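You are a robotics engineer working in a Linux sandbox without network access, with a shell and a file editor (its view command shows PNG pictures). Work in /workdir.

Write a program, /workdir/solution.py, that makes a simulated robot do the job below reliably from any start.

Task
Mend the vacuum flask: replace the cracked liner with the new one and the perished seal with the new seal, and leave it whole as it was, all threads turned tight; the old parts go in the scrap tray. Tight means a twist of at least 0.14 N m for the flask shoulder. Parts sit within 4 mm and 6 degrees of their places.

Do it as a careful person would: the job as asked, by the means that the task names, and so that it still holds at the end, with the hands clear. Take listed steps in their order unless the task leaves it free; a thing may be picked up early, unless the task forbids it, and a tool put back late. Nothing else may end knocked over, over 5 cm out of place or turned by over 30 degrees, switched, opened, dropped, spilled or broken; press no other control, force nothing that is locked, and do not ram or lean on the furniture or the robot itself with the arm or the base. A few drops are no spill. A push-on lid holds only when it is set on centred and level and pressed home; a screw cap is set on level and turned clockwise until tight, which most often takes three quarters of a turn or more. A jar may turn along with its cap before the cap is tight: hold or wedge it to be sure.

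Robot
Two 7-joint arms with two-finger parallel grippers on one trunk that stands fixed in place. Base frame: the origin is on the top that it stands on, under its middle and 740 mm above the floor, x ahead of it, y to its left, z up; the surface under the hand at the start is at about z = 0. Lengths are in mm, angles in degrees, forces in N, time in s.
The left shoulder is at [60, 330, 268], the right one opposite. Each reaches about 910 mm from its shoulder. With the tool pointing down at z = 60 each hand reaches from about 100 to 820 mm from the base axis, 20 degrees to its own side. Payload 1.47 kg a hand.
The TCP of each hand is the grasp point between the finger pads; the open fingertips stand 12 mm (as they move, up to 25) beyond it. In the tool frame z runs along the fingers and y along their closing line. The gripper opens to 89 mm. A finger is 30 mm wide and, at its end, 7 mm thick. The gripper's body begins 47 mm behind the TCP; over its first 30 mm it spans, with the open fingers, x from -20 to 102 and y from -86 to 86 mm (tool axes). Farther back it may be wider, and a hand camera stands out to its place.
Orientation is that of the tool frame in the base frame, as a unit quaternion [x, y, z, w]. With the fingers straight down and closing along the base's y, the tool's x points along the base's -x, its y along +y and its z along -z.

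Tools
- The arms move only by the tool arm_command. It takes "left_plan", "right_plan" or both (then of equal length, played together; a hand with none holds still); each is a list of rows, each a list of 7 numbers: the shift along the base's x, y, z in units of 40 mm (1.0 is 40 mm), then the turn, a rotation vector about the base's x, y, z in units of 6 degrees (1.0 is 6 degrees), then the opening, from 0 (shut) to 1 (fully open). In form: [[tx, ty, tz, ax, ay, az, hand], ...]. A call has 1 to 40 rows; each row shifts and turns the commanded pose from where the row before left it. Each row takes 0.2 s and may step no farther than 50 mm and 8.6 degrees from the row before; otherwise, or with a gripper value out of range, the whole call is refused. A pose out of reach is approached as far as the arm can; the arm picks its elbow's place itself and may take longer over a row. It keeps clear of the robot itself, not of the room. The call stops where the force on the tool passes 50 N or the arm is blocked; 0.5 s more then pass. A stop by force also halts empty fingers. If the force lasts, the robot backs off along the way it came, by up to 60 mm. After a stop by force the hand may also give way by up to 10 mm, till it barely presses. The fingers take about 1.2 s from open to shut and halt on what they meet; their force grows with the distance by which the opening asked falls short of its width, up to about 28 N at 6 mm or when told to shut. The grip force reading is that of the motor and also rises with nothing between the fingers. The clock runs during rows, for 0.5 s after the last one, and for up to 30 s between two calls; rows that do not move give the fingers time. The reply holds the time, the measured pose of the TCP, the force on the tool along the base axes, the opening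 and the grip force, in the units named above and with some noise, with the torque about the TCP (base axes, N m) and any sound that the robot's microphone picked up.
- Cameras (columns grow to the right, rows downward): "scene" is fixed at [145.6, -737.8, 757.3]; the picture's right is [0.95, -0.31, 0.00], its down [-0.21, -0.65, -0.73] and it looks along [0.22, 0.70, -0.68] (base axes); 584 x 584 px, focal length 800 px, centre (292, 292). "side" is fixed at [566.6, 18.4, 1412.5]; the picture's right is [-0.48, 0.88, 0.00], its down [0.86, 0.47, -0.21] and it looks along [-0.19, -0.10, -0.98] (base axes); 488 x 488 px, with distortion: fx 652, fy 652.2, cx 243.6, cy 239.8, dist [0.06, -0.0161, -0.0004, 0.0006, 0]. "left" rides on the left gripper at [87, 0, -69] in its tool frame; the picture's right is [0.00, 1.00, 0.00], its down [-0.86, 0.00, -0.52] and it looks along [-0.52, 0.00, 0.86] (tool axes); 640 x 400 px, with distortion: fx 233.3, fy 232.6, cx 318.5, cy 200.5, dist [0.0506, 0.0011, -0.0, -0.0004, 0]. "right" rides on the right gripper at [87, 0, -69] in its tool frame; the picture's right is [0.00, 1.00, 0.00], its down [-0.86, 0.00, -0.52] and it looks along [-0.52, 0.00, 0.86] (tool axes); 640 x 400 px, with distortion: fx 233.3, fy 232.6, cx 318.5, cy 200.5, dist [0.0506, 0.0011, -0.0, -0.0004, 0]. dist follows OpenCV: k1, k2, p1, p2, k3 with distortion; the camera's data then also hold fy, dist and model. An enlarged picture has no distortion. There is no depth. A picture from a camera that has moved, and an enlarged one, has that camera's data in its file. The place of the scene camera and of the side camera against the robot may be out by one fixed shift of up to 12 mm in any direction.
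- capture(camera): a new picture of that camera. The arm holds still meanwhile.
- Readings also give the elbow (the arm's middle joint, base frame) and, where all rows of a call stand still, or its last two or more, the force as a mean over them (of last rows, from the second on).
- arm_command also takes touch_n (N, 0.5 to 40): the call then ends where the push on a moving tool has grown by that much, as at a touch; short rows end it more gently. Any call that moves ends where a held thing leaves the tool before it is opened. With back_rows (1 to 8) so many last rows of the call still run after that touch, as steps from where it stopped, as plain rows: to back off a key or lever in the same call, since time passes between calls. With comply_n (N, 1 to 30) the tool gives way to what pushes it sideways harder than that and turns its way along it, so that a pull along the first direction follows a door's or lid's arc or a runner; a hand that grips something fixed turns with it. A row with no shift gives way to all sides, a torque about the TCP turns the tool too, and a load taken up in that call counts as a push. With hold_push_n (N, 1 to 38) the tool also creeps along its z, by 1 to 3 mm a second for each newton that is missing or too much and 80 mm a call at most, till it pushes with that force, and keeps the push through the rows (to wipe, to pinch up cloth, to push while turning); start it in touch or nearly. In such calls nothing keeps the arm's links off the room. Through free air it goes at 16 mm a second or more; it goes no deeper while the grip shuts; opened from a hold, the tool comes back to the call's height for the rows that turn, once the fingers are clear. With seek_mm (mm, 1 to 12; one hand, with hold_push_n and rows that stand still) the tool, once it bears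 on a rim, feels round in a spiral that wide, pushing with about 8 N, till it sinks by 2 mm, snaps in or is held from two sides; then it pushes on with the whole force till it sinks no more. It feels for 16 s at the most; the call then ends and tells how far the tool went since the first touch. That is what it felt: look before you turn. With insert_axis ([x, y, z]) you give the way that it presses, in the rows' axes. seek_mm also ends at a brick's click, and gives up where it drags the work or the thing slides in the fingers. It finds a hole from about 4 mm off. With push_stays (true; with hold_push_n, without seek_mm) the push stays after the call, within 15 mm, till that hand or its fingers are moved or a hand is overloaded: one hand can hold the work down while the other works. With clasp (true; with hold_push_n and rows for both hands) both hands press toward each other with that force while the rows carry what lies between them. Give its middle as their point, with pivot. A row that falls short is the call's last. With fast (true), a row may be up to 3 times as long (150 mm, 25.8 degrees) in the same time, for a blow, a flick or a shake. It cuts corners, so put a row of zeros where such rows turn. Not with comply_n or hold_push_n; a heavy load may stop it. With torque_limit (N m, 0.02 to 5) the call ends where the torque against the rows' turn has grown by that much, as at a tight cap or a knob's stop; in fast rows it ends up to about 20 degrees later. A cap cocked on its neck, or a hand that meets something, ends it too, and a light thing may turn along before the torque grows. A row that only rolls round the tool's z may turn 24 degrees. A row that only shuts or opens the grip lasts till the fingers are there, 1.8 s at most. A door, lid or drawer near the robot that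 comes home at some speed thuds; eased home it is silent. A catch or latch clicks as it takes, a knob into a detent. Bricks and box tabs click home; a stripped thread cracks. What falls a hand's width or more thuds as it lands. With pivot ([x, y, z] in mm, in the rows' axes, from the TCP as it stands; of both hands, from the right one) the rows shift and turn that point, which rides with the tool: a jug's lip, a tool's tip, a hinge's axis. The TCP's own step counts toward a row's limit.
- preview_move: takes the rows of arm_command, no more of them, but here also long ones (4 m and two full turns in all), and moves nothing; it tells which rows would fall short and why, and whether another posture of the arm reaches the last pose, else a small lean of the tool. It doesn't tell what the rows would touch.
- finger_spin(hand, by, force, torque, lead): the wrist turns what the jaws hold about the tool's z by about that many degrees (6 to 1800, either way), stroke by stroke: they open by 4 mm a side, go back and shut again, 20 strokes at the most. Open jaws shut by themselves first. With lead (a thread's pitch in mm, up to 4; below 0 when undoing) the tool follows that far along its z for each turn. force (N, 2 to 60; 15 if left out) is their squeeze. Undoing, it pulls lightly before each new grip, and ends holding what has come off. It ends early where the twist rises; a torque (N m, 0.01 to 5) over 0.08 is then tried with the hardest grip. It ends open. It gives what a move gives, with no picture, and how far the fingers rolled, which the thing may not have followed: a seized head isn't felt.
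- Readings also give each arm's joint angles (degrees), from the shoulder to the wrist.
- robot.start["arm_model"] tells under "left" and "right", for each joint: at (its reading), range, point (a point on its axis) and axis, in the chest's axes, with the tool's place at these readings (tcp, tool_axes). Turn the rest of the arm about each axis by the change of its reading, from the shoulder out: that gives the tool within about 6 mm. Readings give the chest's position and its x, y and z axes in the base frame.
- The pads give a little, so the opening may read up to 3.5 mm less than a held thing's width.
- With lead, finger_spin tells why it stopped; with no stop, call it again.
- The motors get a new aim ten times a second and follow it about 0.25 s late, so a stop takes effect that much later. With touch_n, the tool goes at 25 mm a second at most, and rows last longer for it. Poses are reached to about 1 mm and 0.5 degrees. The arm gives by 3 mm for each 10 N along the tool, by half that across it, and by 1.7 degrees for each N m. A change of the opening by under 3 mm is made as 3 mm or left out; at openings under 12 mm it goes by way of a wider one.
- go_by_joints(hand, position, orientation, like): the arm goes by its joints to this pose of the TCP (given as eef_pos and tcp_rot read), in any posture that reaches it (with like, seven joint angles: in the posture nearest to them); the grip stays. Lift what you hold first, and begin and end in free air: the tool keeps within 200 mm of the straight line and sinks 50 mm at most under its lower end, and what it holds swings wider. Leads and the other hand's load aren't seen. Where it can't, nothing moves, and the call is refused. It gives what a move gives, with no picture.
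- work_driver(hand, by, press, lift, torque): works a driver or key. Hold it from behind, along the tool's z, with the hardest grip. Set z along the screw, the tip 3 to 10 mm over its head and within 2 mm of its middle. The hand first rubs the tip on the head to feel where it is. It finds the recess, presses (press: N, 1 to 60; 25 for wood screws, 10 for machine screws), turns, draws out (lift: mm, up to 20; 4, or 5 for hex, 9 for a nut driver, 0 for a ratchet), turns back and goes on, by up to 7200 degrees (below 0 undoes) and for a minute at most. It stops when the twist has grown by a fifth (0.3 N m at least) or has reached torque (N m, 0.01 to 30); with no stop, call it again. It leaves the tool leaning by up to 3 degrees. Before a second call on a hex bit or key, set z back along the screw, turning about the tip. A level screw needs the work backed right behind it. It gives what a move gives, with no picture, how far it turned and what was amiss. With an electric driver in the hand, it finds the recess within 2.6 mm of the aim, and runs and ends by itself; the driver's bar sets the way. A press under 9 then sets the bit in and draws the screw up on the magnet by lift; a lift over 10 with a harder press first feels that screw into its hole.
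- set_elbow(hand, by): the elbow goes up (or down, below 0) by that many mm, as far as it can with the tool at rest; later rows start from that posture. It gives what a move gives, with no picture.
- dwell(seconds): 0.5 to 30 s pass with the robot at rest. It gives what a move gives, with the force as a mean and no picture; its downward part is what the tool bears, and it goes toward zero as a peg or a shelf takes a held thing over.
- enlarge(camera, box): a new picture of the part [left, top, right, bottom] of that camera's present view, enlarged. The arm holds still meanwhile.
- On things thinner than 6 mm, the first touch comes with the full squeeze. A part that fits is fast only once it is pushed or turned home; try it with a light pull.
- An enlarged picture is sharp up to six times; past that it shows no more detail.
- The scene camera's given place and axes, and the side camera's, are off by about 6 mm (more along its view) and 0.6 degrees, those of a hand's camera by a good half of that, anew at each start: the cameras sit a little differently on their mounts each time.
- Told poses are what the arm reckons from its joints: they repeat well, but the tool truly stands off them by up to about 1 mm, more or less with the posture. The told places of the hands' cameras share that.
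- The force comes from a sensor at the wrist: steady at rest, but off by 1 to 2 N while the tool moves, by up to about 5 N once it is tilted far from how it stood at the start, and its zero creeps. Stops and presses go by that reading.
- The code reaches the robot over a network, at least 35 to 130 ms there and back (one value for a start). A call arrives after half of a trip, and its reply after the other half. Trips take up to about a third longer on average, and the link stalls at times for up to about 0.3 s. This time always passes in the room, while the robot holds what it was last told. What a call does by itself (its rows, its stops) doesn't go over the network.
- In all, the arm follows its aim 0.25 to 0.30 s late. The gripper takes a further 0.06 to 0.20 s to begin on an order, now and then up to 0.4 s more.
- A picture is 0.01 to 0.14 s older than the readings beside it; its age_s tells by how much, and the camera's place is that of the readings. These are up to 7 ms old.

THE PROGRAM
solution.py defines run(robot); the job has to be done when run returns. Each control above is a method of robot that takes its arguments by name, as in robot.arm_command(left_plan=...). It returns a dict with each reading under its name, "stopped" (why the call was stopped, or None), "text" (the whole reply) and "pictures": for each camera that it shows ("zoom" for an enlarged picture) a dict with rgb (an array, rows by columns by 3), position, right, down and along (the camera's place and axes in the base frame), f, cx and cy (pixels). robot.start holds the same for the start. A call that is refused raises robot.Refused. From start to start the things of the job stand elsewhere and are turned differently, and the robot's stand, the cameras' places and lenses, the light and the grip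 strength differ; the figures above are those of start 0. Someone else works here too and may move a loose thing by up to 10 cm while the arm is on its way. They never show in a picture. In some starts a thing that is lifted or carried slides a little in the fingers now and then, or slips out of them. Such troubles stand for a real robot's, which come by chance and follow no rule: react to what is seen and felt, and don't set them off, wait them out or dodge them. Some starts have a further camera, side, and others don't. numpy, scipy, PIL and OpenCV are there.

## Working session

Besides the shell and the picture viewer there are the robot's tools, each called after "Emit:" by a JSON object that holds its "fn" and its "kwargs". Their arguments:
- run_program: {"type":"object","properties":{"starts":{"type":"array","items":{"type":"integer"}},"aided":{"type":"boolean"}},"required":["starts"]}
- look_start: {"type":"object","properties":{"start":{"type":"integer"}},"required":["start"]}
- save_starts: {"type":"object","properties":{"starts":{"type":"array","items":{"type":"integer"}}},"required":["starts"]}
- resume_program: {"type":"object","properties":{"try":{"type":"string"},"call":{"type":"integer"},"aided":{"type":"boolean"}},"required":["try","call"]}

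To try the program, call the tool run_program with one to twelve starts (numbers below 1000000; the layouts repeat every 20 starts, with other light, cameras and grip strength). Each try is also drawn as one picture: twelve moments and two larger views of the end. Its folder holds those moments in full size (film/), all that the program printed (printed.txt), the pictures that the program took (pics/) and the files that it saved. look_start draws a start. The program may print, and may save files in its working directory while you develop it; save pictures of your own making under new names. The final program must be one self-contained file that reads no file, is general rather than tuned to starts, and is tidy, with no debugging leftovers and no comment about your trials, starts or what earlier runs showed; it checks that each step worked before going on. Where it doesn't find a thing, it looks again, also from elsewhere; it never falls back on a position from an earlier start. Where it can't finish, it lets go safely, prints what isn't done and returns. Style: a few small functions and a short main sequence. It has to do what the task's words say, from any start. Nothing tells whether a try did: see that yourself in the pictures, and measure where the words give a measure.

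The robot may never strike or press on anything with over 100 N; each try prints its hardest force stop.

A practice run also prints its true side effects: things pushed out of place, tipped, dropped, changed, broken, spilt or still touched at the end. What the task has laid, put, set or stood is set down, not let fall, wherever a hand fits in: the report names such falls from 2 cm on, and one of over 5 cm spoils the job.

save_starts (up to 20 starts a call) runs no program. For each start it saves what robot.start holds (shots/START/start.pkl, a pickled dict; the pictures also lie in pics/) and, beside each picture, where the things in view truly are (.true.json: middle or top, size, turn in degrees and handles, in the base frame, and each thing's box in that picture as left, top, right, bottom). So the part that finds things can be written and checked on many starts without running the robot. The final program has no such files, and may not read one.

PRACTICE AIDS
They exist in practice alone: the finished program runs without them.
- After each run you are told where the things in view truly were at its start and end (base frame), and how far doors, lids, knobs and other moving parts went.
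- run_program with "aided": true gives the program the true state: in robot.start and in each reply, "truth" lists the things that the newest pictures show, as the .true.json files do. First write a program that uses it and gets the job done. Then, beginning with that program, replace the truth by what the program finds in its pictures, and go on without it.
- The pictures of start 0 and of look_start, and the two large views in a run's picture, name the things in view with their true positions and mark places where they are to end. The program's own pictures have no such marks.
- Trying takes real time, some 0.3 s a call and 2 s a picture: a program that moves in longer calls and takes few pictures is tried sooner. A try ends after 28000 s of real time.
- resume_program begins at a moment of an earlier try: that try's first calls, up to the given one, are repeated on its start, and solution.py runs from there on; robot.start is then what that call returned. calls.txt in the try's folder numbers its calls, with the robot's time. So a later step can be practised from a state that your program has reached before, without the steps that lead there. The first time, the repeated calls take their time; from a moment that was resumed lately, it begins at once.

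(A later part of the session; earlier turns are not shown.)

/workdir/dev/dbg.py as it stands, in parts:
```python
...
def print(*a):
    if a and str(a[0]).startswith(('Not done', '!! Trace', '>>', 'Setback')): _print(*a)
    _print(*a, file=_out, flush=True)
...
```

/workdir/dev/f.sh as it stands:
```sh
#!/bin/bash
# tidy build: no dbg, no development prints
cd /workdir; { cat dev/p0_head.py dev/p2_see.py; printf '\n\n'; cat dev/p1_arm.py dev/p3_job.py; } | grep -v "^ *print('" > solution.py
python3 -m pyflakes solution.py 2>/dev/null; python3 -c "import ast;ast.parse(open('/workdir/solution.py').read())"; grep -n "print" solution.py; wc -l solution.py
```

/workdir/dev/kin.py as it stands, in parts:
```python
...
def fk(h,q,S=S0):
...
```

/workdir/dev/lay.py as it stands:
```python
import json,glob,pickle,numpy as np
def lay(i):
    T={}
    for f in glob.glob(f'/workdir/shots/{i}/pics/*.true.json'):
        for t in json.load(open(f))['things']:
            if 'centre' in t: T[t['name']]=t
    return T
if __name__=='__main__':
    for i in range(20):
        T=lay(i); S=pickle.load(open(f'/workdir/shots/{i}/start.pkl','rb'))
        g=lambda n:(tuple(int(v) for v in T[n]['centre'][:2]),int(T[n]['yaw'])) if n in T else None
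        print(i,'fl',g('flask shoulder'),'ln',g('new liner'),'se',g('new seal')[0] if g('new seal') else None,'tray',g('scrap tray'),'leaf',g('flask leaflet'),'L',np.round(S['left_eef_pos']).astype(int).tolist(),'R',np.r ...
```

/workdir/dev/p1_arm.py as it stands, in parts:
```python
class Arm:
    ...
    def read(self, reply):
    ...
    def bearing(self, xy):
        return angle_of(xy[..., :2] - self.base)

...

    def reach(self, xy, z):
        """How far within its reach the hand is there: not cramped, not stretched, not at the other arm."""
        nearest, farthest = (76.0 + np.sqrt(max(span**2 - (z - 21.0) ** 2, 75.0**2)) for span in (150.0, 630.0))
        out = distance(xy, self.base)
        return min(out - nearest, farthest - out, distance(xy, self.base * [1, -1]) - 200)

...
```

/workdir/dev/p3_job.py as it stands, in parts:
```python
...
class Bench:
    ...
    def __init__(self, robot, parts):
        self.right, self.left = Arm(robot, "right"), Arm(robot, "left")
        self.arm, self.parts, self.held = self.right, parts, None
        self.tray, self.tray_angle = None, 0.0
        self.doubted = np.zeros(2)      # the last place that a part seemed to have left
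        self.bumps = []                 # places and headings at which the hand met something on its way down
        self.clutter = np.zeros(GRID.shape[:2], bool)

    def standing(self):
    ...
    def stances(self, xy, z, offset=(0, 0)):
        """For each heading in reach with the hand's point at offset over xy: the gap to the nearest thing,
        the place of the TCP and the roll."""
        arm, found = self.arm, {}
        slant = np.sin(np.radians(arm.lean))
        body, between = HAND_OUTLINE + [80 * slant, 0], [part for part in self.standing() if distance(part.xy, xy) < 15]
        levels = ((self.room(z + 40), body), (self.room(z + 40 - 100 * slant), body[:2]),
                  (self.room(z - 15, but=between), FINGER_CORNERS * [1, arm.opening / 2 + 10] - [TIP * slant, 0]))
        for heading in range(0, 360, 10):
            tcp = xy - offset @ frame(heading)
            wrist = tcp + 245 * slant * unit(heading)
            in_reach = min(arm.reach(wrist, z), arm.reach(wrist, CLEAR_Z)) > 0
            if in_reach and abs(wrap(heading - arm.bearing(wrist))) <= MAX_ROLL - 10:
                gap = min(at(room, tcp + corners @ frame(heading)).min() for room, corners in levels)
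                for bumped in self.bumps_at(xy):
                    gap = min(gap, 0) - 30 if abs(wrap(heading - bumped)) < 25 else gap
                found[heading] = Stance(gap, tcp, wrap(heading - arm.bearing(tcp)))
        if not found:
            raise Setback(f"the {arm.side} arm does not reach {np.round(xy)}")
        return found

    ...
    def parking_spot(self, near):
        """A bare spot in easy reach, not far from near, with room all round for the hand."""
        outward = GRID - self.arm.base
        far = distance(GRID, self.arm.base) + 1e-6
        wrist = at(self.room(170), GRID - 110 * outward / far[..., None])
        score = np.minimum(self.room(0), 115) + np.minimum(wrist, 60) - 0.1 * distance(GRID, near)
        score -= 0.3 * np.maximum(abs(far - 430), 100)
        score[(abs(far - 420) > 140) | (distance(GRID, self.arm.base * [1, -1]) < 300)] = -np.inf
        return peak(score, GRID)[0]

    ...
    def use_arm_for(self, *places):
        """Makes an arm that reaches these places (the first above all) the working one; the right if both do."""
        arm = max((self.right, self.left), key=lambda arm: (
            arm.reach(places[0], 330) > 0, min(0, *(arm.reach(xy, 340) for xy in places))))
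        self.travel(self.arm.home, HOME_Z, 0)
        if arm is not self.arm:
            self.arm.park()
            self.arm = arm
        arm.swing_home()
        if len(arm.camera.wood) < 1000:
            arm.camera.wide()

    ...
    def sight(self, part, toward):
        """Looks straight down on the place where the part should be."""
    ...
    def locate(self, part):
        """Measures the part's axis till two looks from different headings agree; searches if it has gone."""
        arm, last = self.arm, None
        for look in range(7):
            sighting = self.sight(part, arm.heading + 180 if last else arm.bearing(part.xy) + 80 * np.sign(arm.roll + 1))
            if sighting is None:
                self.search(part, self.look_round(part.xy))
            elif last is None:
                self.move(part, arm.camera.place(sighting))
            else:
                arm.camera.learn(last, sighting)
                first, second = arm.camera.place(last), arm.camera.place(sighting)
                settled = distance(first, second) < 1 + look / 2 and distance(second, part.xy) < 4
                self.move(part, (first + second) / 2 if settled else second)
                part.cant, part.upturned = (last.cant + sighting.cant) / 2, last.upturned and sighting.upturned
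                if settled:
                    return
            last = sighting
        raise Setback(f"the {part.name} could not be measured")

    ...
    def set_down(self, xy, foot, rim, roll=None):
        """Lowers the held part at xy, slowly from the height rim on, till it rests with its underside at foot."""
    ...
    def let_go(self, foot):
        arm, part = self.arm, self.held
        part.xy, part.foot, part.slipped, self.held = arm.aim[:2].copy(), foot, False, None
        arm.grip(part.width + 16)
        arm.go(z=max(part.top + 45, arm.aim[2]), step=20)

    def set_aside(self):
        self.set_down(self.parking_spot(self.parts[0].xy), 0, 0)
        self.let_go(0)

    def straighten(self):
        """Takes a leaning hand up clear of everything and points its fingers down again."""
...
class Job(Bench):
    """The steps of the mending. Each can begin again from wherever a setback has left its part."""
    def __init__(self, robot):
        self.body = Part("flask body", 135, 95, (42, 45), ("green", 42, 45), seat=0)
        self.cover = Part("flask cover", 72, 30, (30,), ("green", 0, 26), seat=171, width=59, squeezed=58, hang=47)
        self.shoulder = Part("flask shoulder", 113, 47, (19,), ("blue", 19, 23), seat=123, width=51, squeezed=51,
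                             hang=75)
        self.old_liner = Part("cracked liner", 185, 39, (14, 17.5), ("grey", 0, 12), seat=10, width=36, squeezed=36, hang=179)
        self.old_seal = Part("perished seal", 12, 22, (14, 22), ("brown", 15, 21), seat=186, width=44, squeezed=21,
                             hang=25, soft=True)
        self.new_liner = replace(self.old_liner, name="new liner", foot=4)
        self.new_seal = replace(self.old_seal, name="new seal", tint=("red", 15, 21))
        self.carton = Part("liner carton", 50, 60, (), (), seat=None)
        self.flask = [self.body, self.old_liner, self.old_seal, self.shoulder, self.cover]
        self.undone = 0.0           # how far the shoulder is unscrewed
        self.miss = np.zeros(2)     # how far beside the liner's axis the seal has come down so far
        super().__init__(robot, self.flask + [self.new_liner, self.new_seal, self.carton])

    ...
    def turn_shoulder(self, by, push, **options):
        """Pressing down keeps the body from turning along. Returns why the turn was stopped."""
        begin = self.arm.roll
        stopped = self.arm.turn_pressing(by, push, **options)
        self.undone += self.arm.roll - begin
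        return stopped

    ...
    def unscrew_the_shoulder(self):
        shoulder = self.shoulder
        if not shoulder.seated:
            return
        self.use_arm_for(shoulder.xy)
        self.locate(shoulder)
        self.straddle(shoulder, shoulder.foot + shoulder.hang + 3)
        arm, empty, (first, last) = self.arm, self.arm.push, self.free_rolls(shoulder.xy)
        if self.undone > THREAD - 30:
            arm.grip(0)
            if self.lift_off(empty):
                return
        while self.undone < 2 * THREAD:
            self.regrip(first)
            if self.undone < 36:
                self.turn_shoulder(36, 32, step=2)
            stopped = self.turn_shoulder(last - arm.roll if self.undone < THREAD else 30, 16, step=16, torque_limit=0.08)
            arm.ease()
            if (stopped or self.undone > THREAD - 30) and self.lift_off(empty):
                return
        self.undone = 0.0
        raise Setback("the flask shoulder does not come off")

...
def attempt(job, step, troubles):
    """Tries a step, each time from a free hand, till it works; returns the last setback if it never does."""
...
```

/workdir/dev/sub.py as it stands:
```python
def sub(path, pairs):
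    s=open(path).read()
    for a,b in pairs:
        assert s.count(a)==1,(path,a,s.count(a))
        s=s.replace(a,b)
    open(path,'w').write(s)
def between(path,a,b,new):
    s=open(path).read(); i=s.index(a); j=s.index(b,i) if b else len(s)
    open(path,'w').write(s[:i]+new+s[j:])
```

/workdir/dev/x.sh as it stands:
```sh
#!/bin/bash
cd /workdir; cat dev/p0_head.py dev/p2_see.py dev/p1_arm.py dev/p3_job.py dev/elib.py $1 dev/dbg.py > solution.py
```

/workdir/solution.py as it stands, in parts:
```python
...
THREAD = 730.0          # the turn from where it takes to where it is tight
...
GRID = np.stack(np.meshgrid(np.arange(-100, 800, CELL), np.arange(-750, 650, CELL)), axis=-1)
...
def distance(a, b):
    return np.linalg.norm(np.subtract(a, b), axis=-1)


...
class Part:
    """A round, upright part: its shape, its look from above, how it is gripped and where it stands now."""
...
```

```bash
cd /workdir; awk 'length > 120' solution.py; python - <<'E'
import sys; sys.path.insert(0,'dev')
from sub import sub
sub('dev/p1_arm.py', [
('def reach(self, xy, z):','def reach(self, xy, z, spare=0.0):'),
('distance(xy, self.base * [1, -1]) - 200)','distance(xy, self.base * [1, -1]) - 200 - spare)'),
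])
sub('dev/p3_job.py', [
('min(0, *(arm.reach(xy, 340) for xy in places))','min(0, *(arm.reach(xy, 340, spare=15) for xy in places))'),
('''        self.clutter = np.zeros(GRID.shape[:2], bool)
''','''        self.handing_over = False       # whether the next part put aside is meant for the other arm
        self.clutter = np.zeros(GRID.shape[:2], bool)
'''),
('''        if not found:
''','''        if not found:
            self.handing_over = self.held is not None
'''),
('''        far = distance(GRID, self.arm.base) + 1e-6
''','''        far, other = distance(GRID, self.arm.base) + 1e-6, distance(GRID, self.arm.base * [1, -1])
'''),
('''        score -= 0.3 * np.maximum(abs(far - 430), 100)
        score[(abs(far - 420) > 140) | (distance(GRID, self.arm.base * [1, -1]) < 300)] = -np.inf
''','''        score -= 0.3 * np.maximum(abs(far - 430), 100) + 60 * (other > 580) * self.handing_over
        score[(abs(far - 420) > 140) | (other < 300)] = -np.inf
'''),
('''        self.set_down(self.parking_spot(self.parts[0].xy), 0, 0)
        self.let_go(0)
''','''        self.set_down(self.parking_spot(self.parts[0].xy), 0, 0)
        self.let_go(0)
        self.handing_over = False
'''),
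('''            sighting = self.sight(part, arm.heading + 180 if last else arm.bearing(part.xy) + 80 * np.sign(arm.roll + 1))
''','''            toward = arm.heading + 180 if last else arm.bearing(part.xy) + 80 * np.sign(arm.roll + 1)
            sighting = self.sight(part, toward)
'''),
('''        self.old_liner = Part("cracked liner", 185, 39, (14, 17.5), ("grey", 0, 12), seat=10, width=36, squeezed=36, hang=179)
''','''        self.old_liner = Part("cracked liner", 185, 39, (14, 17.5), ("grey", 0, 12), seat=10, width=36, squeezed=36,
                              hang=179)
'''),
('''            stopped = self.turn_shoulder(last - arm.roll if self.undone < THREAD else 30, 16, step=16, torque_limit=0.08)
''','''            stroke = last - arm.roll if self.undone < THREAD else 30
            stopped = self.turn_shoulder(stroke, 16, step=16, torque_limit=0.08)
'''),
])
E
cat > dev/e28.py <<'E'


def run(robot):
    """hand-over test: the right arm is made to take the old parts although it does not reach the tray"""
    job, troubles = Job(robot), (Setback, robot.Refused)
    plain_use, plain_down, todo = job.use_arm_for, job.set_down, {'seal', 'liner'}
    def forced(kind, step):
        def go():
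            if kind in todo:
                todo.discard(kind)
                job.use_arm_for = lambda *places: plain_use(places[0])
                job.set_down = lambda xy, foot, rim, roll=None: plain_down(np.array([200.0, 330.0]) if foot == 4 else xy, foot, rim, roll)
            try:
                step()
            finally:
                job.use_arm_for, job.set_down = plain_use, plain_down
                print('>>', kind, job.arm.side, np.round(getattr(job, 'old_' + kind).xy))
        go.__name__ = step.__name__
        return go
    steps = [job.find_the_parts, job.take_the_cover_off, job.unscrew_the_shoulder, forced('seal', job.scrap_the_seal),
             forced('liner', job.scrap_the_liner)]
    for step in steps:
        print('STEP', step.__name__)
        if attempt(job, step, troubles):
            print('Not done', step.__name__); break
    attempt(job, job.free_hand, troubles)
E
dev/x.sh dev/e28.py
```

```text
            sighting = self.sight(part, arm.heading + 180 if last else arm.bearing(part.xy) + 80 * np.sign(arm.roll + 1))
        self.old_liner = Part("cracked liner", 185, 39, (14, 17.5), ("grey", 0, 12), seat=10, width=36, squeezed=36, hang=179)
            stopped = self.turn_shoulder(last - arm.roll if self.undone < THREAD else 30, 16, step=16, torque_limit=0.08)
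```

Emit:
{"fn": "run_program", "kwargs": {"starts": [5,2,9,16], "aided": true}}

```text
start 5: the program ran to its end; ended at 299 s after 170 calls; force stops 0; side effects: old seal is still touched; picture: runs/089_start5/film.png
truly, at the start (base frame, mm): flask body middle [118.0, -40.0, 68.0], turned -96.0 degrees; new liner middle [255.0, -245.0, 96.0], turned -117.0 degrees; new seal middle [370.0, -31.0, 6.0], turned -67.0 degrees; flask cover middle [121.0, -15.0, 207.0], turned -96.0 degrees; flask shoulder middle [121.0, -15.0, 166.0], turned -96.0 degrees; scrap tray top [283.0, 250.0, 4.0], turned 90.0 degrees; scrap tray middle [283.0, 250.0, 18.0], turned -90.0 degrees; flask leaflet middle [543.0, 111.0, 133.0], turned -95.0 degrees
truly, at the end (base frame, mm): flask body middle [125.0, -39.0, 68.0], turned -83.0 degrees; new liner middle [255.0, -245.0, 96.0], turned -117.0 degrees; new seal middle [370.0, -31.0, 6.0], turned -67.0 degrees; pouring ring middle [455.0, -210.0, 88.0], turned -96.0 degrees; cork stopper middle [455.0, -211.0, 84.0], turned -96.0 degrees; flask cover middle [300.0, 71.0, 36.0], turned -76.0 degrees; flask shoulder middle [455.0, -210.0, 43.0], turned -96.0 degrees; cracked liner middle [122.0, -14.0, 103.0], turned -83.0 degrees; perished seal middle [-54.0, -85.0, 278.0], turned -28.0 degrees; scrap tray top [283.0, 250.0, 4.0], turned 90.0 degrees
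>> seal right [123. -16.]
Setback: the right arm does not reach [200. 330.].
Setback: the right hand was held up on its way (None).
Setback: the right hand was held up on its way (None).
Setback: the right hand was held up on its way (None).
Setback: the right hand was held up on its way (None).
Setback: the right hand was held up on its way (None).
Setback: the right hand was held up on its way (None).
Setback: the right hand was held up on its way (None).
Not done scrap_the_seal
Setback: the right hand was held up on its way (None).
Setback: the right hand was held up on its way (None).
Setback: the right hand was held up on its way (None).
Setback: the right hand was held up on its way (None).
Setback: the right hand was held up on its way (None).
Setback: the right hand was held up on its way (None).
Setback: the right hand was held up on its way (None).
Setback: the right hand was held up on its way (None).

start 2: the program ran to its end; ended at 472 s after 238 calls; force stops 0; side effects: none; picture: runs/089_start2/film.png
truly, at the start (base frame, mm): flask body middle [181.0, 50.0, 68.0], turned -130.0 degrees; new liner middle [327.0, -299.0, 96.0], turned -99.0 degrees; new seal middle [323.0, 84.0, 6.0], turned 155.0 degrees; flask cover middle [198.0, 70.0, 207.0], turned -130.0 degrees; flask shoulder middle [198.0, 70.0, 166.0], turned -130.0 degrees; scrap tray top [283.0, 250.0, 4.0], turned 90.0 degrees; scrap tray middle [283.0, 250.0, 18.0], turned -90.0 degrees
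truly, at the end (base frame, mm): flask body middle [188.0, 48.0, 68.0], turned -118.0 degrees; new liner middle [327.0, -299.0, 96.0], turned -99.0 degrees; new seal middle [323.0, 84.0, 6.0], turned 155.0 degrees; pouring ring middle [490.0, -184.0, 88.0], turned -14.0 degrees; cork stopper middle [490.0, -184.0, 84.0], turned -14.0 degrees; flask cover middle [311.0, -108.0, 36.0], turned -130.0 degrees; flask shoulder middle [491.0, -184.0, 43.0], turned -14.0 degrees; cracked liner middle [243.0, 249.0, 97.0], turned -19.0 degrees; perished seal middle [336.0, 251.0, 10.0], turned 38.0 degrees; scrap tray top [283.0, 250.0, 4.0], turned 90.0 degrees; flask leaflet middle [518.0, 139.0, 133.0], turned -91.0 degrees; scrap tray middle [283.0, 250.0, 18.0], turned -90.0 degrees
>> seal right [201.  69.]
Setback: the right arm does not reach [200. 330.].
>> seal left [335. 250.]
>> liner right [201.  69.]
Setback: the right arm does not reach [200. 330.].
>> liner left [245. 250.]

start 9: the program ran to its end; ended at 478 s after 229 calls; force stops 0; side effects: none; picture: runs/089_start9/film.png
truly, at the start (base frame, mm): flask body middle [431.0, 71.0, 68.0], turned -90.0 degrees; new liner middle [518.0, -179.0, 96.0], turned -114.0 degrees; new seal middle [406.0, -49.0, 6.0], turned 46.0 degrees; flask cover middle [431.0, 96.0, 207.0], turned -90.0 degrees; flask shoulder middle [431.0, 96.0, 166.0], turned -90.0 degrees; scrap tray top [383.0, 350.0, 4.0], turned 90.0 degrees; liner carton middle [518.0, -179.0, 25.0], turned -114.0 degrees
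truly, at the end (base frame, mm): flask body middle [435.0, 71.0, 68.0], turned -85.0 degrees; new liner middle [518.0, -179.0, 96.0], turned -114.0 degrees; new seal middle [406.0, -49.0, 6.0], turned 46.0 degrees; pouring ring middle [275.0, -60.0, 88.0], turned -102.0 degrees; cork stopper middle [274.0, -60.0, 84.0], turned -103.0 degrees; flask cover middle [225.0, 76.0, 36.0], turned -90.0 degrees; flask shoulder middle [275.0, -59.0, 43.0], turned -102.0 degrees; cracked liner middle [345.0, 355.0, 97.0], turned -85.0 degrees; perished seal middle [434.0, 356.0, 10.0], turned 75.0 degrees; scrap tray top [383.0, 350.0, 4.0], turned 90.0 degrees; scrap tray middle [383.0, 350.0, 18.0], turned -90.0 degrees
>> seal right [433.  96.]
Setback: the right arm does not reach [200. 330.].
>> seal left [435. 355.]
>> liner right [432.  96.]
Setback: the right arm does not reach [200. 330.].
>> liner left [345. 355.]

start 16: the program ran to its end; ended at 437 s after 222 calls; force stops 0; side effects: none; picture: runs/089_start16/film.png
truly, at the start (base frame, mm): flask body middle [303.0, -57.0, 68.0], turned -105.0 degrees; new liner middle [546.0, -155.0, 96.0], turned -89.0 degrees; new seal middle [408.0, -263.0, 6.0], turned -164.0 degrees; flask cover middle [309.0, -33.0, 207.0], turned -105.0 degrees; flask shoulder middle [309.0, -33.0, 166.0], turned -105.0 degrees; scrap tray top [383.0, 250.0, 4.0], turned 90.0 degrees; liner carton middle [546.0, -155.0, 25.0], turned -89.0 degrees
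truly, at the end (base frame, mm): flask body middle [311.0, -56.0, 68.0], turned -92.0 degrees; new liner middle [546.0, -155.0, 96.0], turned -89.0 degrees; new seal middle [408.0, -263.0, 6.0], turned -164.0 degrees; pouring ring middle [136.0, 36.0, 88.0], turned -84.0 degrees; cork stopper middle [135.0, 35.0, 84.0], turned -84.0 degrees; flask cover middle [386.0, -395.0, 36.0], turned -105.0 degrees; flask shoulder middle [135.0, 36.0, 43.0], turned -84.0 degrees; cracked liner middle [344.0, 255.0, 97.0], turned 29.0 degrees; perished seal middle [433.0, 256.0, 10.0], turned 175.0 degrees; scrap tray top [383.0, 250.0, 4.0], turned 90.0 degrees; scrap tray middle [383.0, 250.0, 18.0], turned -90.0 degrees
>> seal right [311. -31.]
Setback: the right arm does not reach [200. 330.].
>> seal left [435. 255.]
>> liner right [311. -31.]
Setback: the right arm does not reach [200. 330.].
>> liner left [345. 255.]
```

View /workdir/runs/088_start160/film.png

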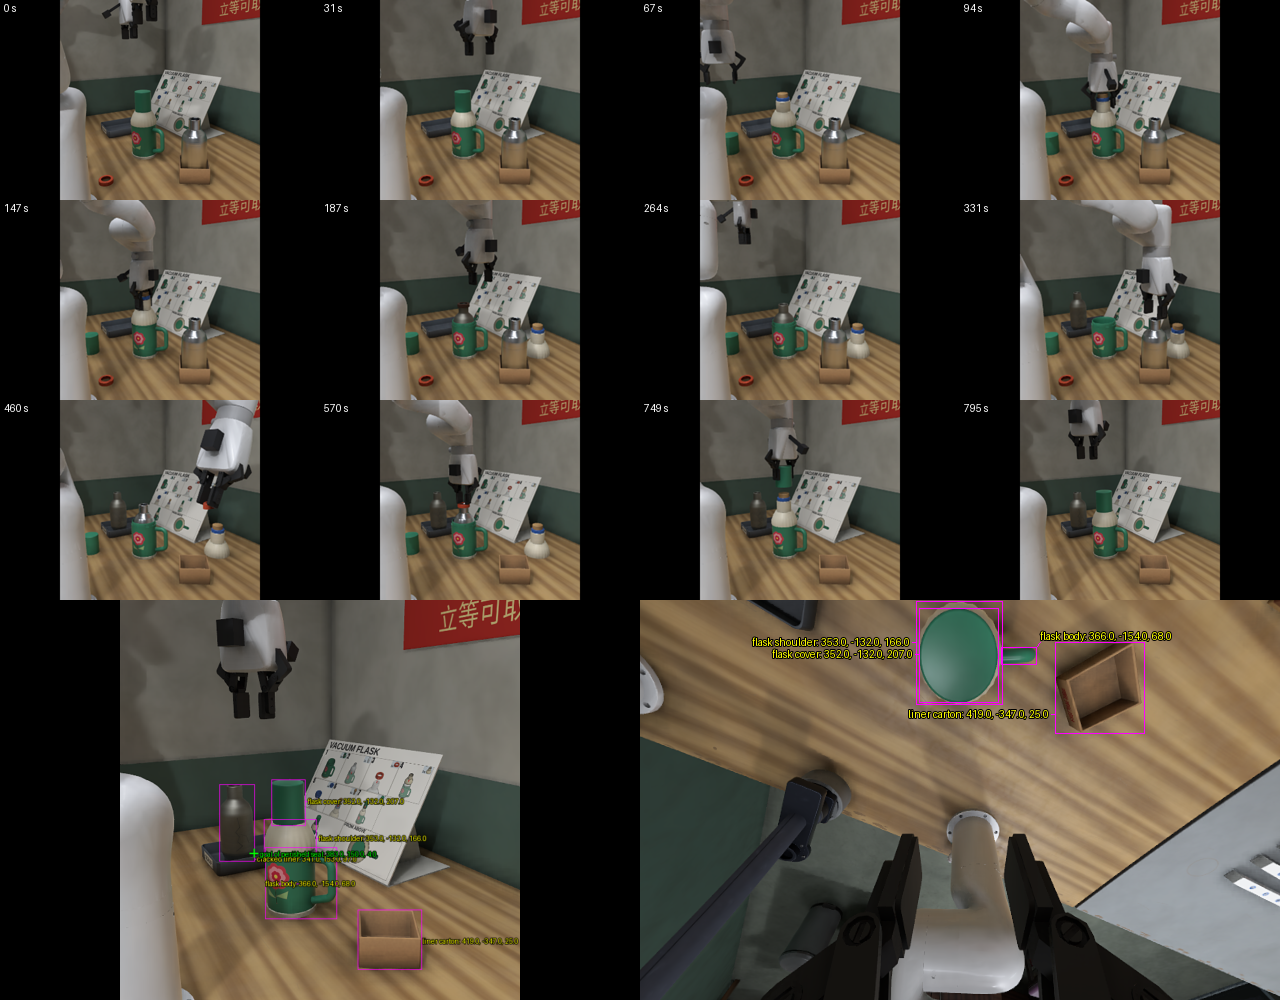

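```bash
cd /workdir; grep "PEAK parking" runs/089_start5/log.txt | head -4; grep -h "PEAK parking" runs/08[237]_*/log.txt | sed 's/[][]/ /g' | awk '{print $3}' | sort -n | head -8 | tr '\n' ' '; python - <<'E'
import sys; sys.path.insert(0,'dev')
from sub import sub
sub('dev/p3_job.py', [
('''        self.handing_over = False       # whether''','''        self.bad_spots = []             # where putting a part aside has failed
        self.handing_over = False       # whether'''),
('''        score[(abs(far - 420) > 140) | (other < 300)] = -np.inf
''','''        score -= sum(100 * (distance(GRID, spot) < 80) for spot in self.bad_spots)
        score[(abs(far - 420) > 140) | (other < 300) | (GRID[..., 0] < 100)] = -np.inf
'''),
('''        self.set_down(self.parking_spot(self.parts[0].xy), 0, 0)
        self.let_go(0)
        self.handing_over = False
''','''        spot = self.parking_spot(self.parts[0].xy)
        try:
            self.set_down(spot, 0, 0)
        except Setback:
            self.bad_spots.append(spot)
            raise
        self.let_go(0)
        self.handing_over = False
'''),
])
E
dev/x.sh dev/e28.py
R=runs/088_start160; ls $R/pics | grep zoom.png | tr '\n' ' '
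```

```text
   PEAK parking_spot [300.  70.] 114.19
   PEAK parking_spot [ 455. -210.] 106.39
   PEAK parking_spot [-100. -100.] 90.25
   PEAK parking_spot [-100. -100.] 90.25
120. 150. 155. 155. 155. 155. 155. 155. 018_zoom.png 021_zoom.png 041_zoom.png 046_zoom.png 049_zoom.png 094_zoom.png 106_zoom.png 108_zoom.png 140_zoom.png 156_zoom.png 158_zoom.png 175_zoom.png 187_zoom.png 189_zoom.png 199_zoom.png 206_zoom.png 216_zoom.png 220_zoom.png 222_zoom.png 229_zoom.png 231_zoom.png 237_zoom.png 240_zoom.png 246_zoom.png 253_zoom.png 283_zoom.png 287_zoom.png 321_zoom.png 326_zoom.png 337_zoom.png 339_zoom.png 349_zoom.png 355_zoom.png 402_zoom.png 404_zoom.png 413_zoom.png 416_zoom.png 435_zoom.png 
```

Emit:
{"fn": "run_program", "kwargs": {"starts": [5,25,19], "aided": true}}

```text
start 5: the program ran to its end; ended at 467 s after 248 calls; force stops 0; side effects: none; picture: runs/090_start5/film.png
truly, at the start (base frame, mm): flask body middle [118.0, -40.0, 68.0], turned -96.0 degrees; new liner middle [255.0, -245.0, 96.0], turned -117.0 degrees; new seal middle [370.0, -31.0, 6.0], turned -67.0 degrees; flask cover middle [121.0, -15.0, 207.0], turned -96.0 degrees; flask shoulder middle [121.0, -15.0, 166.0], turned -96.0 degrees; scrap tray top [283.0, 250.0, 4.0], turned 90.0 degrees; scrap tray middle [283.0, 250.0, 18.0], turned -90.0 degrees; flask leaflet middle [543.0, 111.0, 133.0], turned -95.0 degrees
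truly, at the end (base frame, mm): flask body middle [125.0, -40.0, 68.0], turned -83.0 degrees; new liner middle [255.0, -245.0, 96.0], turned -117.0 degrees; new seal middle [370.0, -31.0, 6.0], turned -67.0 degrees; pouring ring middle [455.0, -209.0, 88.0], turned -96.0 degrees; cork stopper middle [454.0, -210.0, 84.0], turned -96.0 degrees; flask cover middle [299.0, 74.0, 36.0], turned -87.0 degrees; flask shoulder middle [455.0, -209.0, 43.0], turned -96.0 degrees; cracked liner middle [244.0, 255.0, 97.0], turned -83.0 degrees; perished seal middle [336.0, 255.0, 10.0], turned -55.0 degrees; scrap tray top [283.0, 250.0, 4.0], turned 90.0 degrees; scrap tray middle [283.0, 250.0, 18.0], turned -90.0 degrees; flask leaflet middle [543.0, 111.0, 133.0], turned -95.0 degrees
>> seal right [122. -16.]
Setback: the right arm does not reach [200. 330.].
>> seal left [335. 255.]
>> liner right [122. -16.]
Setback: the right arm does not reach [200. 330.].
>> liner left [245. 255.]

start 25: the program ran to its end; ended at 479 s after 255 calls; force stops 0; side effects: none; picture: runs/090_start25/film.png
truly, at the start (base frame, mm): flask body middle [118.0, -40.0, 68.0], turned -96.0 degrees; new liner middle [255.0, -245.0, 96.0], turned -117.0 degrees; new seal middle [370.0, -31.0, 6.0], turned -67.0 degrees; flask cover middle [121.0, -15.0, 207.0], turned -96.0 degrees; flask shoulder middle [121.0, -15.0, 166.0], turned -96.0 degrees; scrap tray top [283.0, 250.0, 4.0], turned 90.0 degrees; scrap tray middle [283.0, 250.0, 18.0], turned -90.0 degrees; flask leaflet middle [543.0, 111.0, 133.0], turned -95.0 degrees
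truly, at the end (base frame, mm): flask body middle [126.0, -38.0, 68.0], turned -83.0 degrees; new liner middle [255.0, -245.0, 96.0], turned -117.0 degrees; new seal middle [370.0, -31.0, 6.0], turned -67.0 degrees; pouring ring middle [456.0, -205.0, 88.0], turned -85.0 degrees; cork stopper middle [455.0, -206.0, 84.0], turned -85.0 degrees; flask cover middle [300.0, 74.0, 36.0], turned -87.0 degrees; flask shoulder middle [456.0, -205.0, 43.0], turned -85.0 degrees; cracked liner middle [246.0, 253.0, 97.0], turned -84.0 degrees; perished seal middle [335.0, 254.0, 10.0], turned -105.0 degrees; scrap tray top [283.0, 250.0, 4.0], turned 90.0 degrees; scrap tray middle [283.0, 250.0, 18.0], turned -90.0 degrees; flask leaflet middle [543.0, 111.0, 133.0], turned -95.0 degrees
>> seal right [124. -13.]
Setback: the right arm does not reach [200. 330.].
>> seal left [335. 255.]
>> liner right [124. -13.]
Setback: the right arm does not reach [200. 330.].
>> liner left [245. 255.]

start 19: the program ran to its end; ended at 632 s after 346 calls; force stops 0; side effects: pressed on wallx+ with the arm or base; picture: runs/090_start19/film.png
truly, at the start (base frame, mm): flask body middle [374.0, -107.0, 68.0], turned -85.0 degrees; new liner middle [275.0, -258.0, 96.0], turned -90.0 degrees; new seal middle [256.0, 4.0, 6.0], turned -4.0 degrees; flask cover middle [372.0, -82.0, 207.0], turned -85.0 degrees; flask shoulder middle [372.0, -82.0, 166.0], turned -85.0 degrees; scrap tray top [283.0, 250.0, 4.0], turned 90.0 degrees; flask leaflet middle [530.0, 234.0, 133.0], turned -92.0 degrees; liner carton middle [275.0, -258.0, 25.0], turned -90.0 degrees
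truly, at the end (base frame, mm): flask body middle [388.0, -101.0, 68.0], turned -59.0 degrees; new liner middle [275.0, -258.0, 96.0], turned -90.0 degrees; new seal middle [256.0, 4.0, 6.0], turned -4.0 degrees; pouring ring middle [396.0, -385.0, 88.0], turned -140.0 degrees; cork stopper middle [395.0, -385.0, 84.0], turned -141.0 degrees; flask cover middle [520.0, -230.0, 36.0], turned -94.0 degrees; flask shoulder middle [396.0, -385.0, 43.0], turned -140.0 degrees; cracked liner middle [245.0, 259.0, 97.0], turned -56.0 degrees; perished seal middle [336.0, 255.0, 10.0], turned -83.0 degrees; scrap tray top [283.0, 250.0, 4.0], turned 90.0 degrees; scrap tray middle [283.0, 250.0, 18.0], turned -90.0 degrees; flask leaflet middle [530.0, 234.0, 133.0], turned -92.0 degrees
>> seal right [376. -80.]
Setback: the right arm does not reach [200. 330.].
>> seal left [335. 255.]
>> liner right [376. -80.]
Setback: the right arm does not reach [200. 330.].
>> liner left [245. 260.]
Setback: the left hand was held up on its way (stopped in row 8 (left hand): the arm was blocked (forearm on something outside); the commanded pose is now the measured one).
>> liner left [246. 260.]
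Setback: the left hand was held up on its way (stopped in row 13 (left hand): the arm was blocked (forearm on something outside); the commanded pose is now the measured one).
>> liner left [245. 259.]
Setback: the left hand was held up on its way (stopped in row 13 (left hand): the arm was blocked (forearm on something outside); the commanded pose is now the measured one).
>> liner left [245. 260.]
Setback: the left hand was held up on its way (stopped in row 13 (left hand): the arm was blocked (forearm on something outside); the commanded pose is now the measured one).
>> liner left [245. 259.]
Setback: the left hand was held up on its way (stopped in row 12 (left hand): the arm was blocked (forearm on something outside); the commanded pose is now the measured one).
>> liner left [245. 259.]
Setback: the left hand was held up on its way (stopped in row 12 (left hand): the arm was blocked (forearm on something outside); the commanded pose is now the measured one).
>> liner left [246. 260.]
Setback: the left hand was held up on its way (stopped in row 12 (left hand): the arm was blocked (forearm on something outside); the commanded pose is now the measured one).
Not done scrap_the_liner
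```

```bash
cd /workdir; L=runs/090_start19/log.txt; n=$(grep -n "forearm" $L | head -1 | cut -d: -f1); sed -n "$((n-26)),$((n+26))p" $L | grep -v -E "^ *T |PEAK|THERE" | sed -E 's/F=\[[^]]*\] M=\[[^]]*\] //; s/ g=[0-9.]+//' | cut -c1-150
```

```text
 211  420.9 l 15  p=[221.7, 41.6, 300.2] h=180 w=60.3 j=[57, -29, 3, 132, 2, 77, -121]
 212  422.0 l go_by_joints  p=[222.3, 41.6, 300.2] h=180 w=60.3 j=[44, -30, 13, 132, 7, 77, -126]
 213  423.1 l go_by_joints  p=[222.1, 41.6, 300.0] h=-180 w=60.3 j=[32, -32, 22, 132, 12, 78, -131]
 214  424.1 l go_by_joints  p=[222.4, 41.7, 300.2] h=180 w=60.3 j=[22, -34, 29, 132, 16, 80, -136]
 215 l enlarge locate:cracked liner
   SIGHT cracked liner [140.68, 41.82] 
   LOCATED cracked liner [140.21, 41.57] err [0.2 0.6] cam [3.71, -0.47, 0.23, 0.13]
   GAP cracked liner 50 0.0 102 299
 216  428.8 l 19  p=[139.7, 42.0, 300.0] h=-30 w=57.7 j=[-7, -68, 45, 132, 42, 104, -4]
 217  430.2 l 4  p=[139.9, 41.5, 215.0] h=-30 w=57.7 j=[-4, -73, 54, 144, 52, 95, -5]
 218 l capture straddle:cracked liner
 219  432.8 l 9 {'touch_n': 3.0} p=[139.9, 42.2, 179.2] h=-30 w=57.7 j=[-2, -74, 59, 148, 56, 91, -5]
 220  434.6 l 3  p=[139.9, 42.1, 179.2] h=-30 w=36.0 j=[-2, -74, 59, 148, 56, 91, -5]
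 221  436.7 l 7  p=[140.4, 41.6, 194.0] h=-30 w=36.0 j=[-3, -74, 57, 147, 54, 93, -5]
 222  438.5 l 6  p=[139.8, 42.2, 300.6] h=-30 w=36.0 j=[-7, -68, 45, 132, 43, 104, -4]
 223  442.0 l 14  p=[245.2, 260.6, 300.2] h=-30 w=36.0 j=[-12, -62, 18, 147, 16, 94, -33]
 224  443.1 l go_by_joints  p=[244.8, 259.8, 299.9] h=-30 w=36.0 j=[2, -59, 11, 148, 10, 92, -23]
 225  444.4 l go_by_joints  p=[244.4, 259.8, 300.2] h=-30 w=36.0 j=[26, -58, -3, 148, -2, 90, -6]
 226  445.8 l 4  p=[245.0, 260.1, 239.1] h=-30 w=36.0 j=[25, -60, -3, 159, -3, 82, -6]
 227  448.7 l 11 {'touch_n': 2.5} p=[245.1, 260.0, 190.6] h=-30 w=36.0 j=[25, -60, -4, 166, -3, 74, -6]
 228  450.4 l 10 {'touch_n': 2.5} p=[245.2, 260.1, 184.6] h=-30 w=36.0 j=[25, -60, -4, 168, -3, 73, -6] STOP stopped in row 6 (left hand): the force o
 229  452.1 l 3  p=[245.4, 260.0, 184.4] h=-30 w=52.5 j=[25, -60, -4, 168, -3, 73, -6]
 230  453.6 l 4  p=[245.1, 260.1, 234.2] h=-30 w=52.5 j=[25, -60, -3, 160, -3, 81, -6]
 231  455.0 l 4  p=[245.1, 260.3, 299.7] h=-30 w=52.5 j=[25, -58, -3, 148, -2, 90, -6]
 232  458.2 l 11  p=[262.2, 305.5, 300.7] h=-75 w=52.5 j=[34, -60, -16, 147, -13, 92, -50] STOP stopped in row 8 (left hand): the arm was blocked (for
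      NOTE ['the left forearm leant on something, up to 60 N', 'hardest press of base, trunk or arm so far: 60 N', 'stops so far: 1']
>> liner left [245. 260.]
Setback: the left hand was held up on its way (stopped in row 8 (left hand): the arm was blocked (forearm on something outside); the commanded pose is
 233  459.0 l 1  p=[262.2, 305.6, 300.8] h=-75 w=52.5 j=[34, -60, -16, 147, -13, 92, -50]
      NOTE ['hardest press of base, trunk or arm so far: 60 N', 'stops so far: 1']
 234  460.7 l 3  p=[262.2, 305.6, 300.8] h=-75 w=68.4 j=[34, -60, -16, 147, -13, 92, -50]
      NOTE ['hardest press of base, trunk or arm so far: 60 N', 'stops so far: 1']
 235  461.9 l 3  p=[262.2, 305.6, 300.8] h=-75 w=68.4 j=[34, -60, -16, 147, -13, 92, -50]
      NOTE ['hardest press of base, trunk or arm so far: 60 N', 'stops so far: 1']
 236  464.2 l 8  p=[340.4, 200.2, 430.0] h=-25 w=68.4 j=[24, -29, 1, 110, 0, 98, -1]
      NOTE ['hardest press of base, trunk or arm so far: 60 N', 'stops so far: 1']
 237  465.3 l go_by_joints  p=[340.0, 200.1, 430.2] h=-25 w=68.4 j=[10, -29, 10, 110, 5, 99, -6]
      NOTE ['hardest press of base, trunk or arm so far: 60 N', 'stops so far: 1']
 238  468.4 l 12  p=[307.2, 192.4, 430.1] h=-110 w=68.4 j=[32, -33, -2, 114, -1, 100, -80]
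      NOTE ['hardest press of base, trunk or arm so far: 60 N', 'stops so far: 1']
 239  469.4 l go_by_joints  p=[307.3, 192.2, 430.0] h=-110 w=68.4 j=[22, -34, 4, 113, 2, 100, -84]
      NOTE ['hardest press of base, trunk or arm so far: 60 N', 'stops so far: 1']
 240  470.3 l go_by_joints  p=[307.3, 192.3, 430.1] h=-110 w=68.4 j=[20, -34, 6, 113, 3, 100, -85]
      NOTE ['hardest press of base, trunk or arm so far: 60 N', 'stops so far: 1']
 241 l capture look_round:cracked liner
 242  475.7 l 23  p=[349.3, 304.5, 430.2] h=70 w=68.4 j=[-35, -37, 23, 112, 14, 102, 57]
      NOTE ['hardest press of base, trunk or arm so far: 60 N', 'stops so far: 1']
 243  477.0 l go_by_joints  p=[348.6, 305.4, 429.8] h=70 w=68.4 j=[-12, -33, 10, 112, 6, 100, 68]
      NOTE ['hardest press of base, trunk or arm so far: 60 N', 'stops so far: 1']
 244  478.1 l go_by_joints  p=[348.5, 305.2, 430.2] h=70 w=68.4 j=[4, -32, 1, 113, 0, 100, 74]
```

```bash
cd /workdir; cat dev/kin.py | head -40; grep -l "tray_y\|305" dev/t*.py; for d in runs/07[02]_start1{02,05,19,22} runs/08[23]_start1{25,39,42,45} runs/087_start5; do [ -f $d/log.txt ] && echo $d $(awk '/STEP scrap_the_liner/{f=1} /STEP fit_the_liner/{f=0} f && /enlarge confirm/{print $2}' $d/log.txt); done
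```

```text
import pickle, numpy as np
from scipy.spatial.transform import Rotation as Rot
np.set_printoptions(precision=1,suppress=True,linewidth=160)
S0=pickle.load(open('/workdir/shots/0/start.pkl','rb'))
def fk(h,q,S=S0):
    m=S['arm_model'][h]; R=np.eye(3); t=np.zeros(3); pts=[]; axs=[]
    for i in range(7):
        p=np.array(m['point'][i]); a=np.array(m['axis'][i]); a=a/np.linalg.norm(a)
        pts.append(R@p+t); axs.append(R@a)
        Ri=Rot.from_rotvec(a*np.radians(q[i]-m['at'][i])).as_matrix()
        t=t+R@(p-Ri@p); R=R@Ri
    o=np.array(S['chest position'])
    return np.array(pts)+o,np.array(axs),R@np.array(m['tcp'])+t+o,R@np.array(m['tool_axes']).T
def ray(p,u,v):
    x=(u-p['cx'])/p['f']; y=(v-p['cy'])/p.get('fy',p['f'])
    if 'dist' in p:
        k=p['dist']; x0,y0=x,y
        for _ in range(20):
            r2=x*x+y*y; g=1+k[0]*r2+k[1]*r2*r2; x,y=x0/g,y0/g
    return x*p['right']+y*p['down']+p['along']
def onz(p,u,v,z):
    d=ray(p,u,v); return p['position']+d*(z-p['position'][2])/d[2]
if __name__=='__main__':
    for q in ([27.5,-30.7,6.3,138.6,3.3,72.3,-149.2],[21.6,-32.7,6.8,153.4,3.8,59.7,-156.1],[22.6,-38.7,12.7,132.8,7.4,85.9,-149.6],[13.1,-44.6,7.2,163.4,74.1,60.9,-114.6],[46.7,-13.9,-8.8,100.3,-2.1,93.5,-141.9],[59.2,-28.9,4.4,127.2,2.1,81.6,-117.3]):
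        P,A,t,R=fk('left',q); print('elbow',P[3],'axis',(A[3]*100),'wrist',P[5],'tcp',t)
    p=S0['pictures']['left']
    print(onz(p,575,2,0),onz(p,462,255,0))
    p=S0['pictures']['scene']
    print(onz(p,55,152,0),onz(p,250,122,0))
def jac(h,q):
    P,A,t,R=fk(h,q)
    return np.r_[np.cross(A,t-P).T,A.T],t,R,P,A
def dls(h,q,p,Rt,W=np.ones(7),n=1,L=300.):
    q=np.array(q,float)
    for _ in range(n):
        J,t,R,P,A=jac(h,q)
        e=np.r_[(p-t)/L,Rot.from_matrix(Rt@R.T).as_rotvec()]
        J=J.copy(); J[:3]/=L; J=J*W
        q+=np.degrees(W*(J.T@np.linalg.solve(J@J.T+1e-6*np.eye(6),e)))
    return q
runs/082_start125 l
runs/083_start139 l
runs/083_start142 l
runs/083_start145 l
runs/087_start5 l
```

```bash
cd /workdir; cat > dev/t31.py <<'E'
import sys,re,glob,numpy as np
sys.path.insert(0,'/workdir/dev')
from kin import fk
from lay import lay
TY={i:lay(i)['scrap tray']['centre'][1] for i in range(20)}
TX={i:lay(i)['scrap tray']['centre'][0] for i in range(20)}
for d in sys.argv[1:]:
    try: L=open(d+'/log.txt').read().split('\n')
    except: continue
    s=int(d.split('start')[1])%20; best=(1e9,); step=''
    for l in L:
        if l.startswith('STEP'): step=l[5:]
        m=re.match(r'\s*(\d+)\s+[\d.]+ l .* p=(\[[^]]*\]) h=(-?\d+).* j=(\[[^]]*\])',l)
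        if m and step!='find_the_parts':
            q=eval(m[4]); P,A,t,R=fk('left',q); c=TY[s]+305-(P[3][1]+90*A[3][1])
            if c<best[0]: best=(round(c),step,m[1],[round(v) for v in eval(m[2])],m[3],q)
    if len(best)>1: print(d[5:],s,(TX[s],TY[s]),*best)
E
python dev/t31.py runs/082_* runs/083_* runs/087_* runs/089_* runs/090_* | sort -k5 -n | head -30
```

```text
Traceback (most recent call last):
  File "/workdir/dev/t31.py", line 5, in <module>
    TY={i:lay(i)['scrap tray']['centre'][1] for i in range(20)}
          ~~~~~~^^^^^^^^^^^^^^
KeyError: 'scrap tray'
```

```bash
cd /workdir; python - <<'E'
s=open('dev/t31.py').read()
s=s.replace('''TY={i:lay(i)['scrap tray']['centre'][1] for i in range(20)}
TX={i:lay(i)['scrap tray']['centre'][0] for i in range(20)}''','''TY=[150,250,250,150,300,250,350,150,250,350,350,150,250,300,200,250,250,250,250,250]
TX=[383,383,283,383,333,283,333,383,383,383,383,383,383,383,333,383,383,333,383,283]''')
open('dev/t31.py','w').write(s)
E
python dev/t31.py runs/082_* runs/083_* runs/087_* runs/089_* runs/090_* | sort -k5 -n | head -26
```

```text
090_start5 5 (283, 250) 3 scrap_the_liner 236 [274, 334, 300] -110 [34, -60, -20, 145, -18, 92, -87]
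090_start19 19 (283, 250) 5 scrap_the_liner 286 [240, 264, 301] -26 [37, -60, -10, 148, -8, 92, 5]
090_start25 5 (283, 250) 9 scrap_the_liner 242 [278, 343, 300] -110 [32, -59, -21, 145, -18, 92, -90]
089_start9 9 (383, 350) 15 scrap_the_liner 211 [346, 355, 183] -60 [-109, 77, 123, 150, -55, 94, -14]
087_start14 14 (333, 200) 19 scrap_the_seal 408 [340, 200, 300] -25 [36, -34, -9, 135, -5, 79, 5]
083_start142 2 (283, 250) 24 scrap_the_seal 90 [131, 124, 300] -40 [50, -55, 13, 146, 10, 89, 17]
083_start139 19 (283, 250) 25 scrap_the_liner 157 [274, 336, 300] -110 [28, -58, -17, 146, -14, 91, -92]
083_start145 5 (283, 250) 25 scrap_the_seal 143 [294, 326, 300] -60 [30, -54, -18, 144, -15, 88, -41]
087_start5 5 (283, 250) 25 scrap_the_seal 214 [293, 328, 299] -60 [30, -54, -18, 144, -15, 88, -41]
082_start125 5 (283, 250) 27 scrap_the_seal 141 [290, 332, 300] -60 [29, -54, -19, 144, -15, 89, -42]
082_start134 14 (333, 200) 37 scrap_the_liner 129 [340, 200, 430] -25 [35, -29, -6, 110, -3, 98, 4]
089_start2 2 (283, 250) 60 scrap_the_liner 222 [246, 249, 191] -140 [22, -59, 2, 166, 2, 73, -118]
083_start137 17 (333, 250) 73 scrap_the_liner 184 [273, 334, 299] -80 [15, -56, -10, 146, -8, 89, -71]
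089_start16 16 (383, 250) 76 scrap_the_seal 144 [379, 320, 300] -50 [24, -33, -17, 134, -9, 78, -39]
083_start141 1 (383, 250) 96 scrap_the_liner 155 [317, 335, 299] -70 [11, -45, -8, 142, -6, 83, -64]
087_start1 1 (383, 250) 97 scrap_the_liner 238 [310, 341, 300] -70 [10, -47, -9, 142, -6, 84, -65]
083_start136 16 (383, 250) 98 scrap_the_liner 118 [341, 200, 430] -25 [27, -29, -2, 110, -1, 98, 1]
083_start138 18 (383, 250) 99 scrap_the_liner 160 [289, 317, 300] -50 [10, -51, -4, 145, -4, 86, -42]
082_start128 8 (383, 250) 100 scrap_the_liner 120 [339, 200, 430] -25 [27, -29, -1, 110, -1, 98, 1]
087_start8 8 (383, 250) 100 fit_the_liner 210 [341, 200, 430] -25 [27, -29, -1, 110, -1, 98, 1]
082_start132 12 (383, 250) 101 fit_the_liner 149 [341, 200, 430] -25 [26, -29, -1, 110, 0, 98, 0]
082_start135 15 (383, 250) 101 scrap_the_liner 132 [340, 200, 430] -25 [26, -29, -1, 110, 0, 98, 1]
082_start124 4 (333, 300) 130 scrap_the_liner 146 [329, 241, 430] -100 [29, -34, -6, 113, -3, 100, -77]
087_start4 4 (333, 300) 130 scrap_the_seal 141 [329, 240, 430] -100 [29, -34, -6, 113, -4, 100, -77]
083_start144 4 (333, 300) 131 scrap_the_liner 125 [329, 240, 430] -100 [28, -34, -6, 114, -3, 100, -77]
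082_start133 13 (383, 300) 149 scrap_the_seal 87 [376, 241, 430] -100 [26, -26, -7, 108, -3, 98, -81]
```

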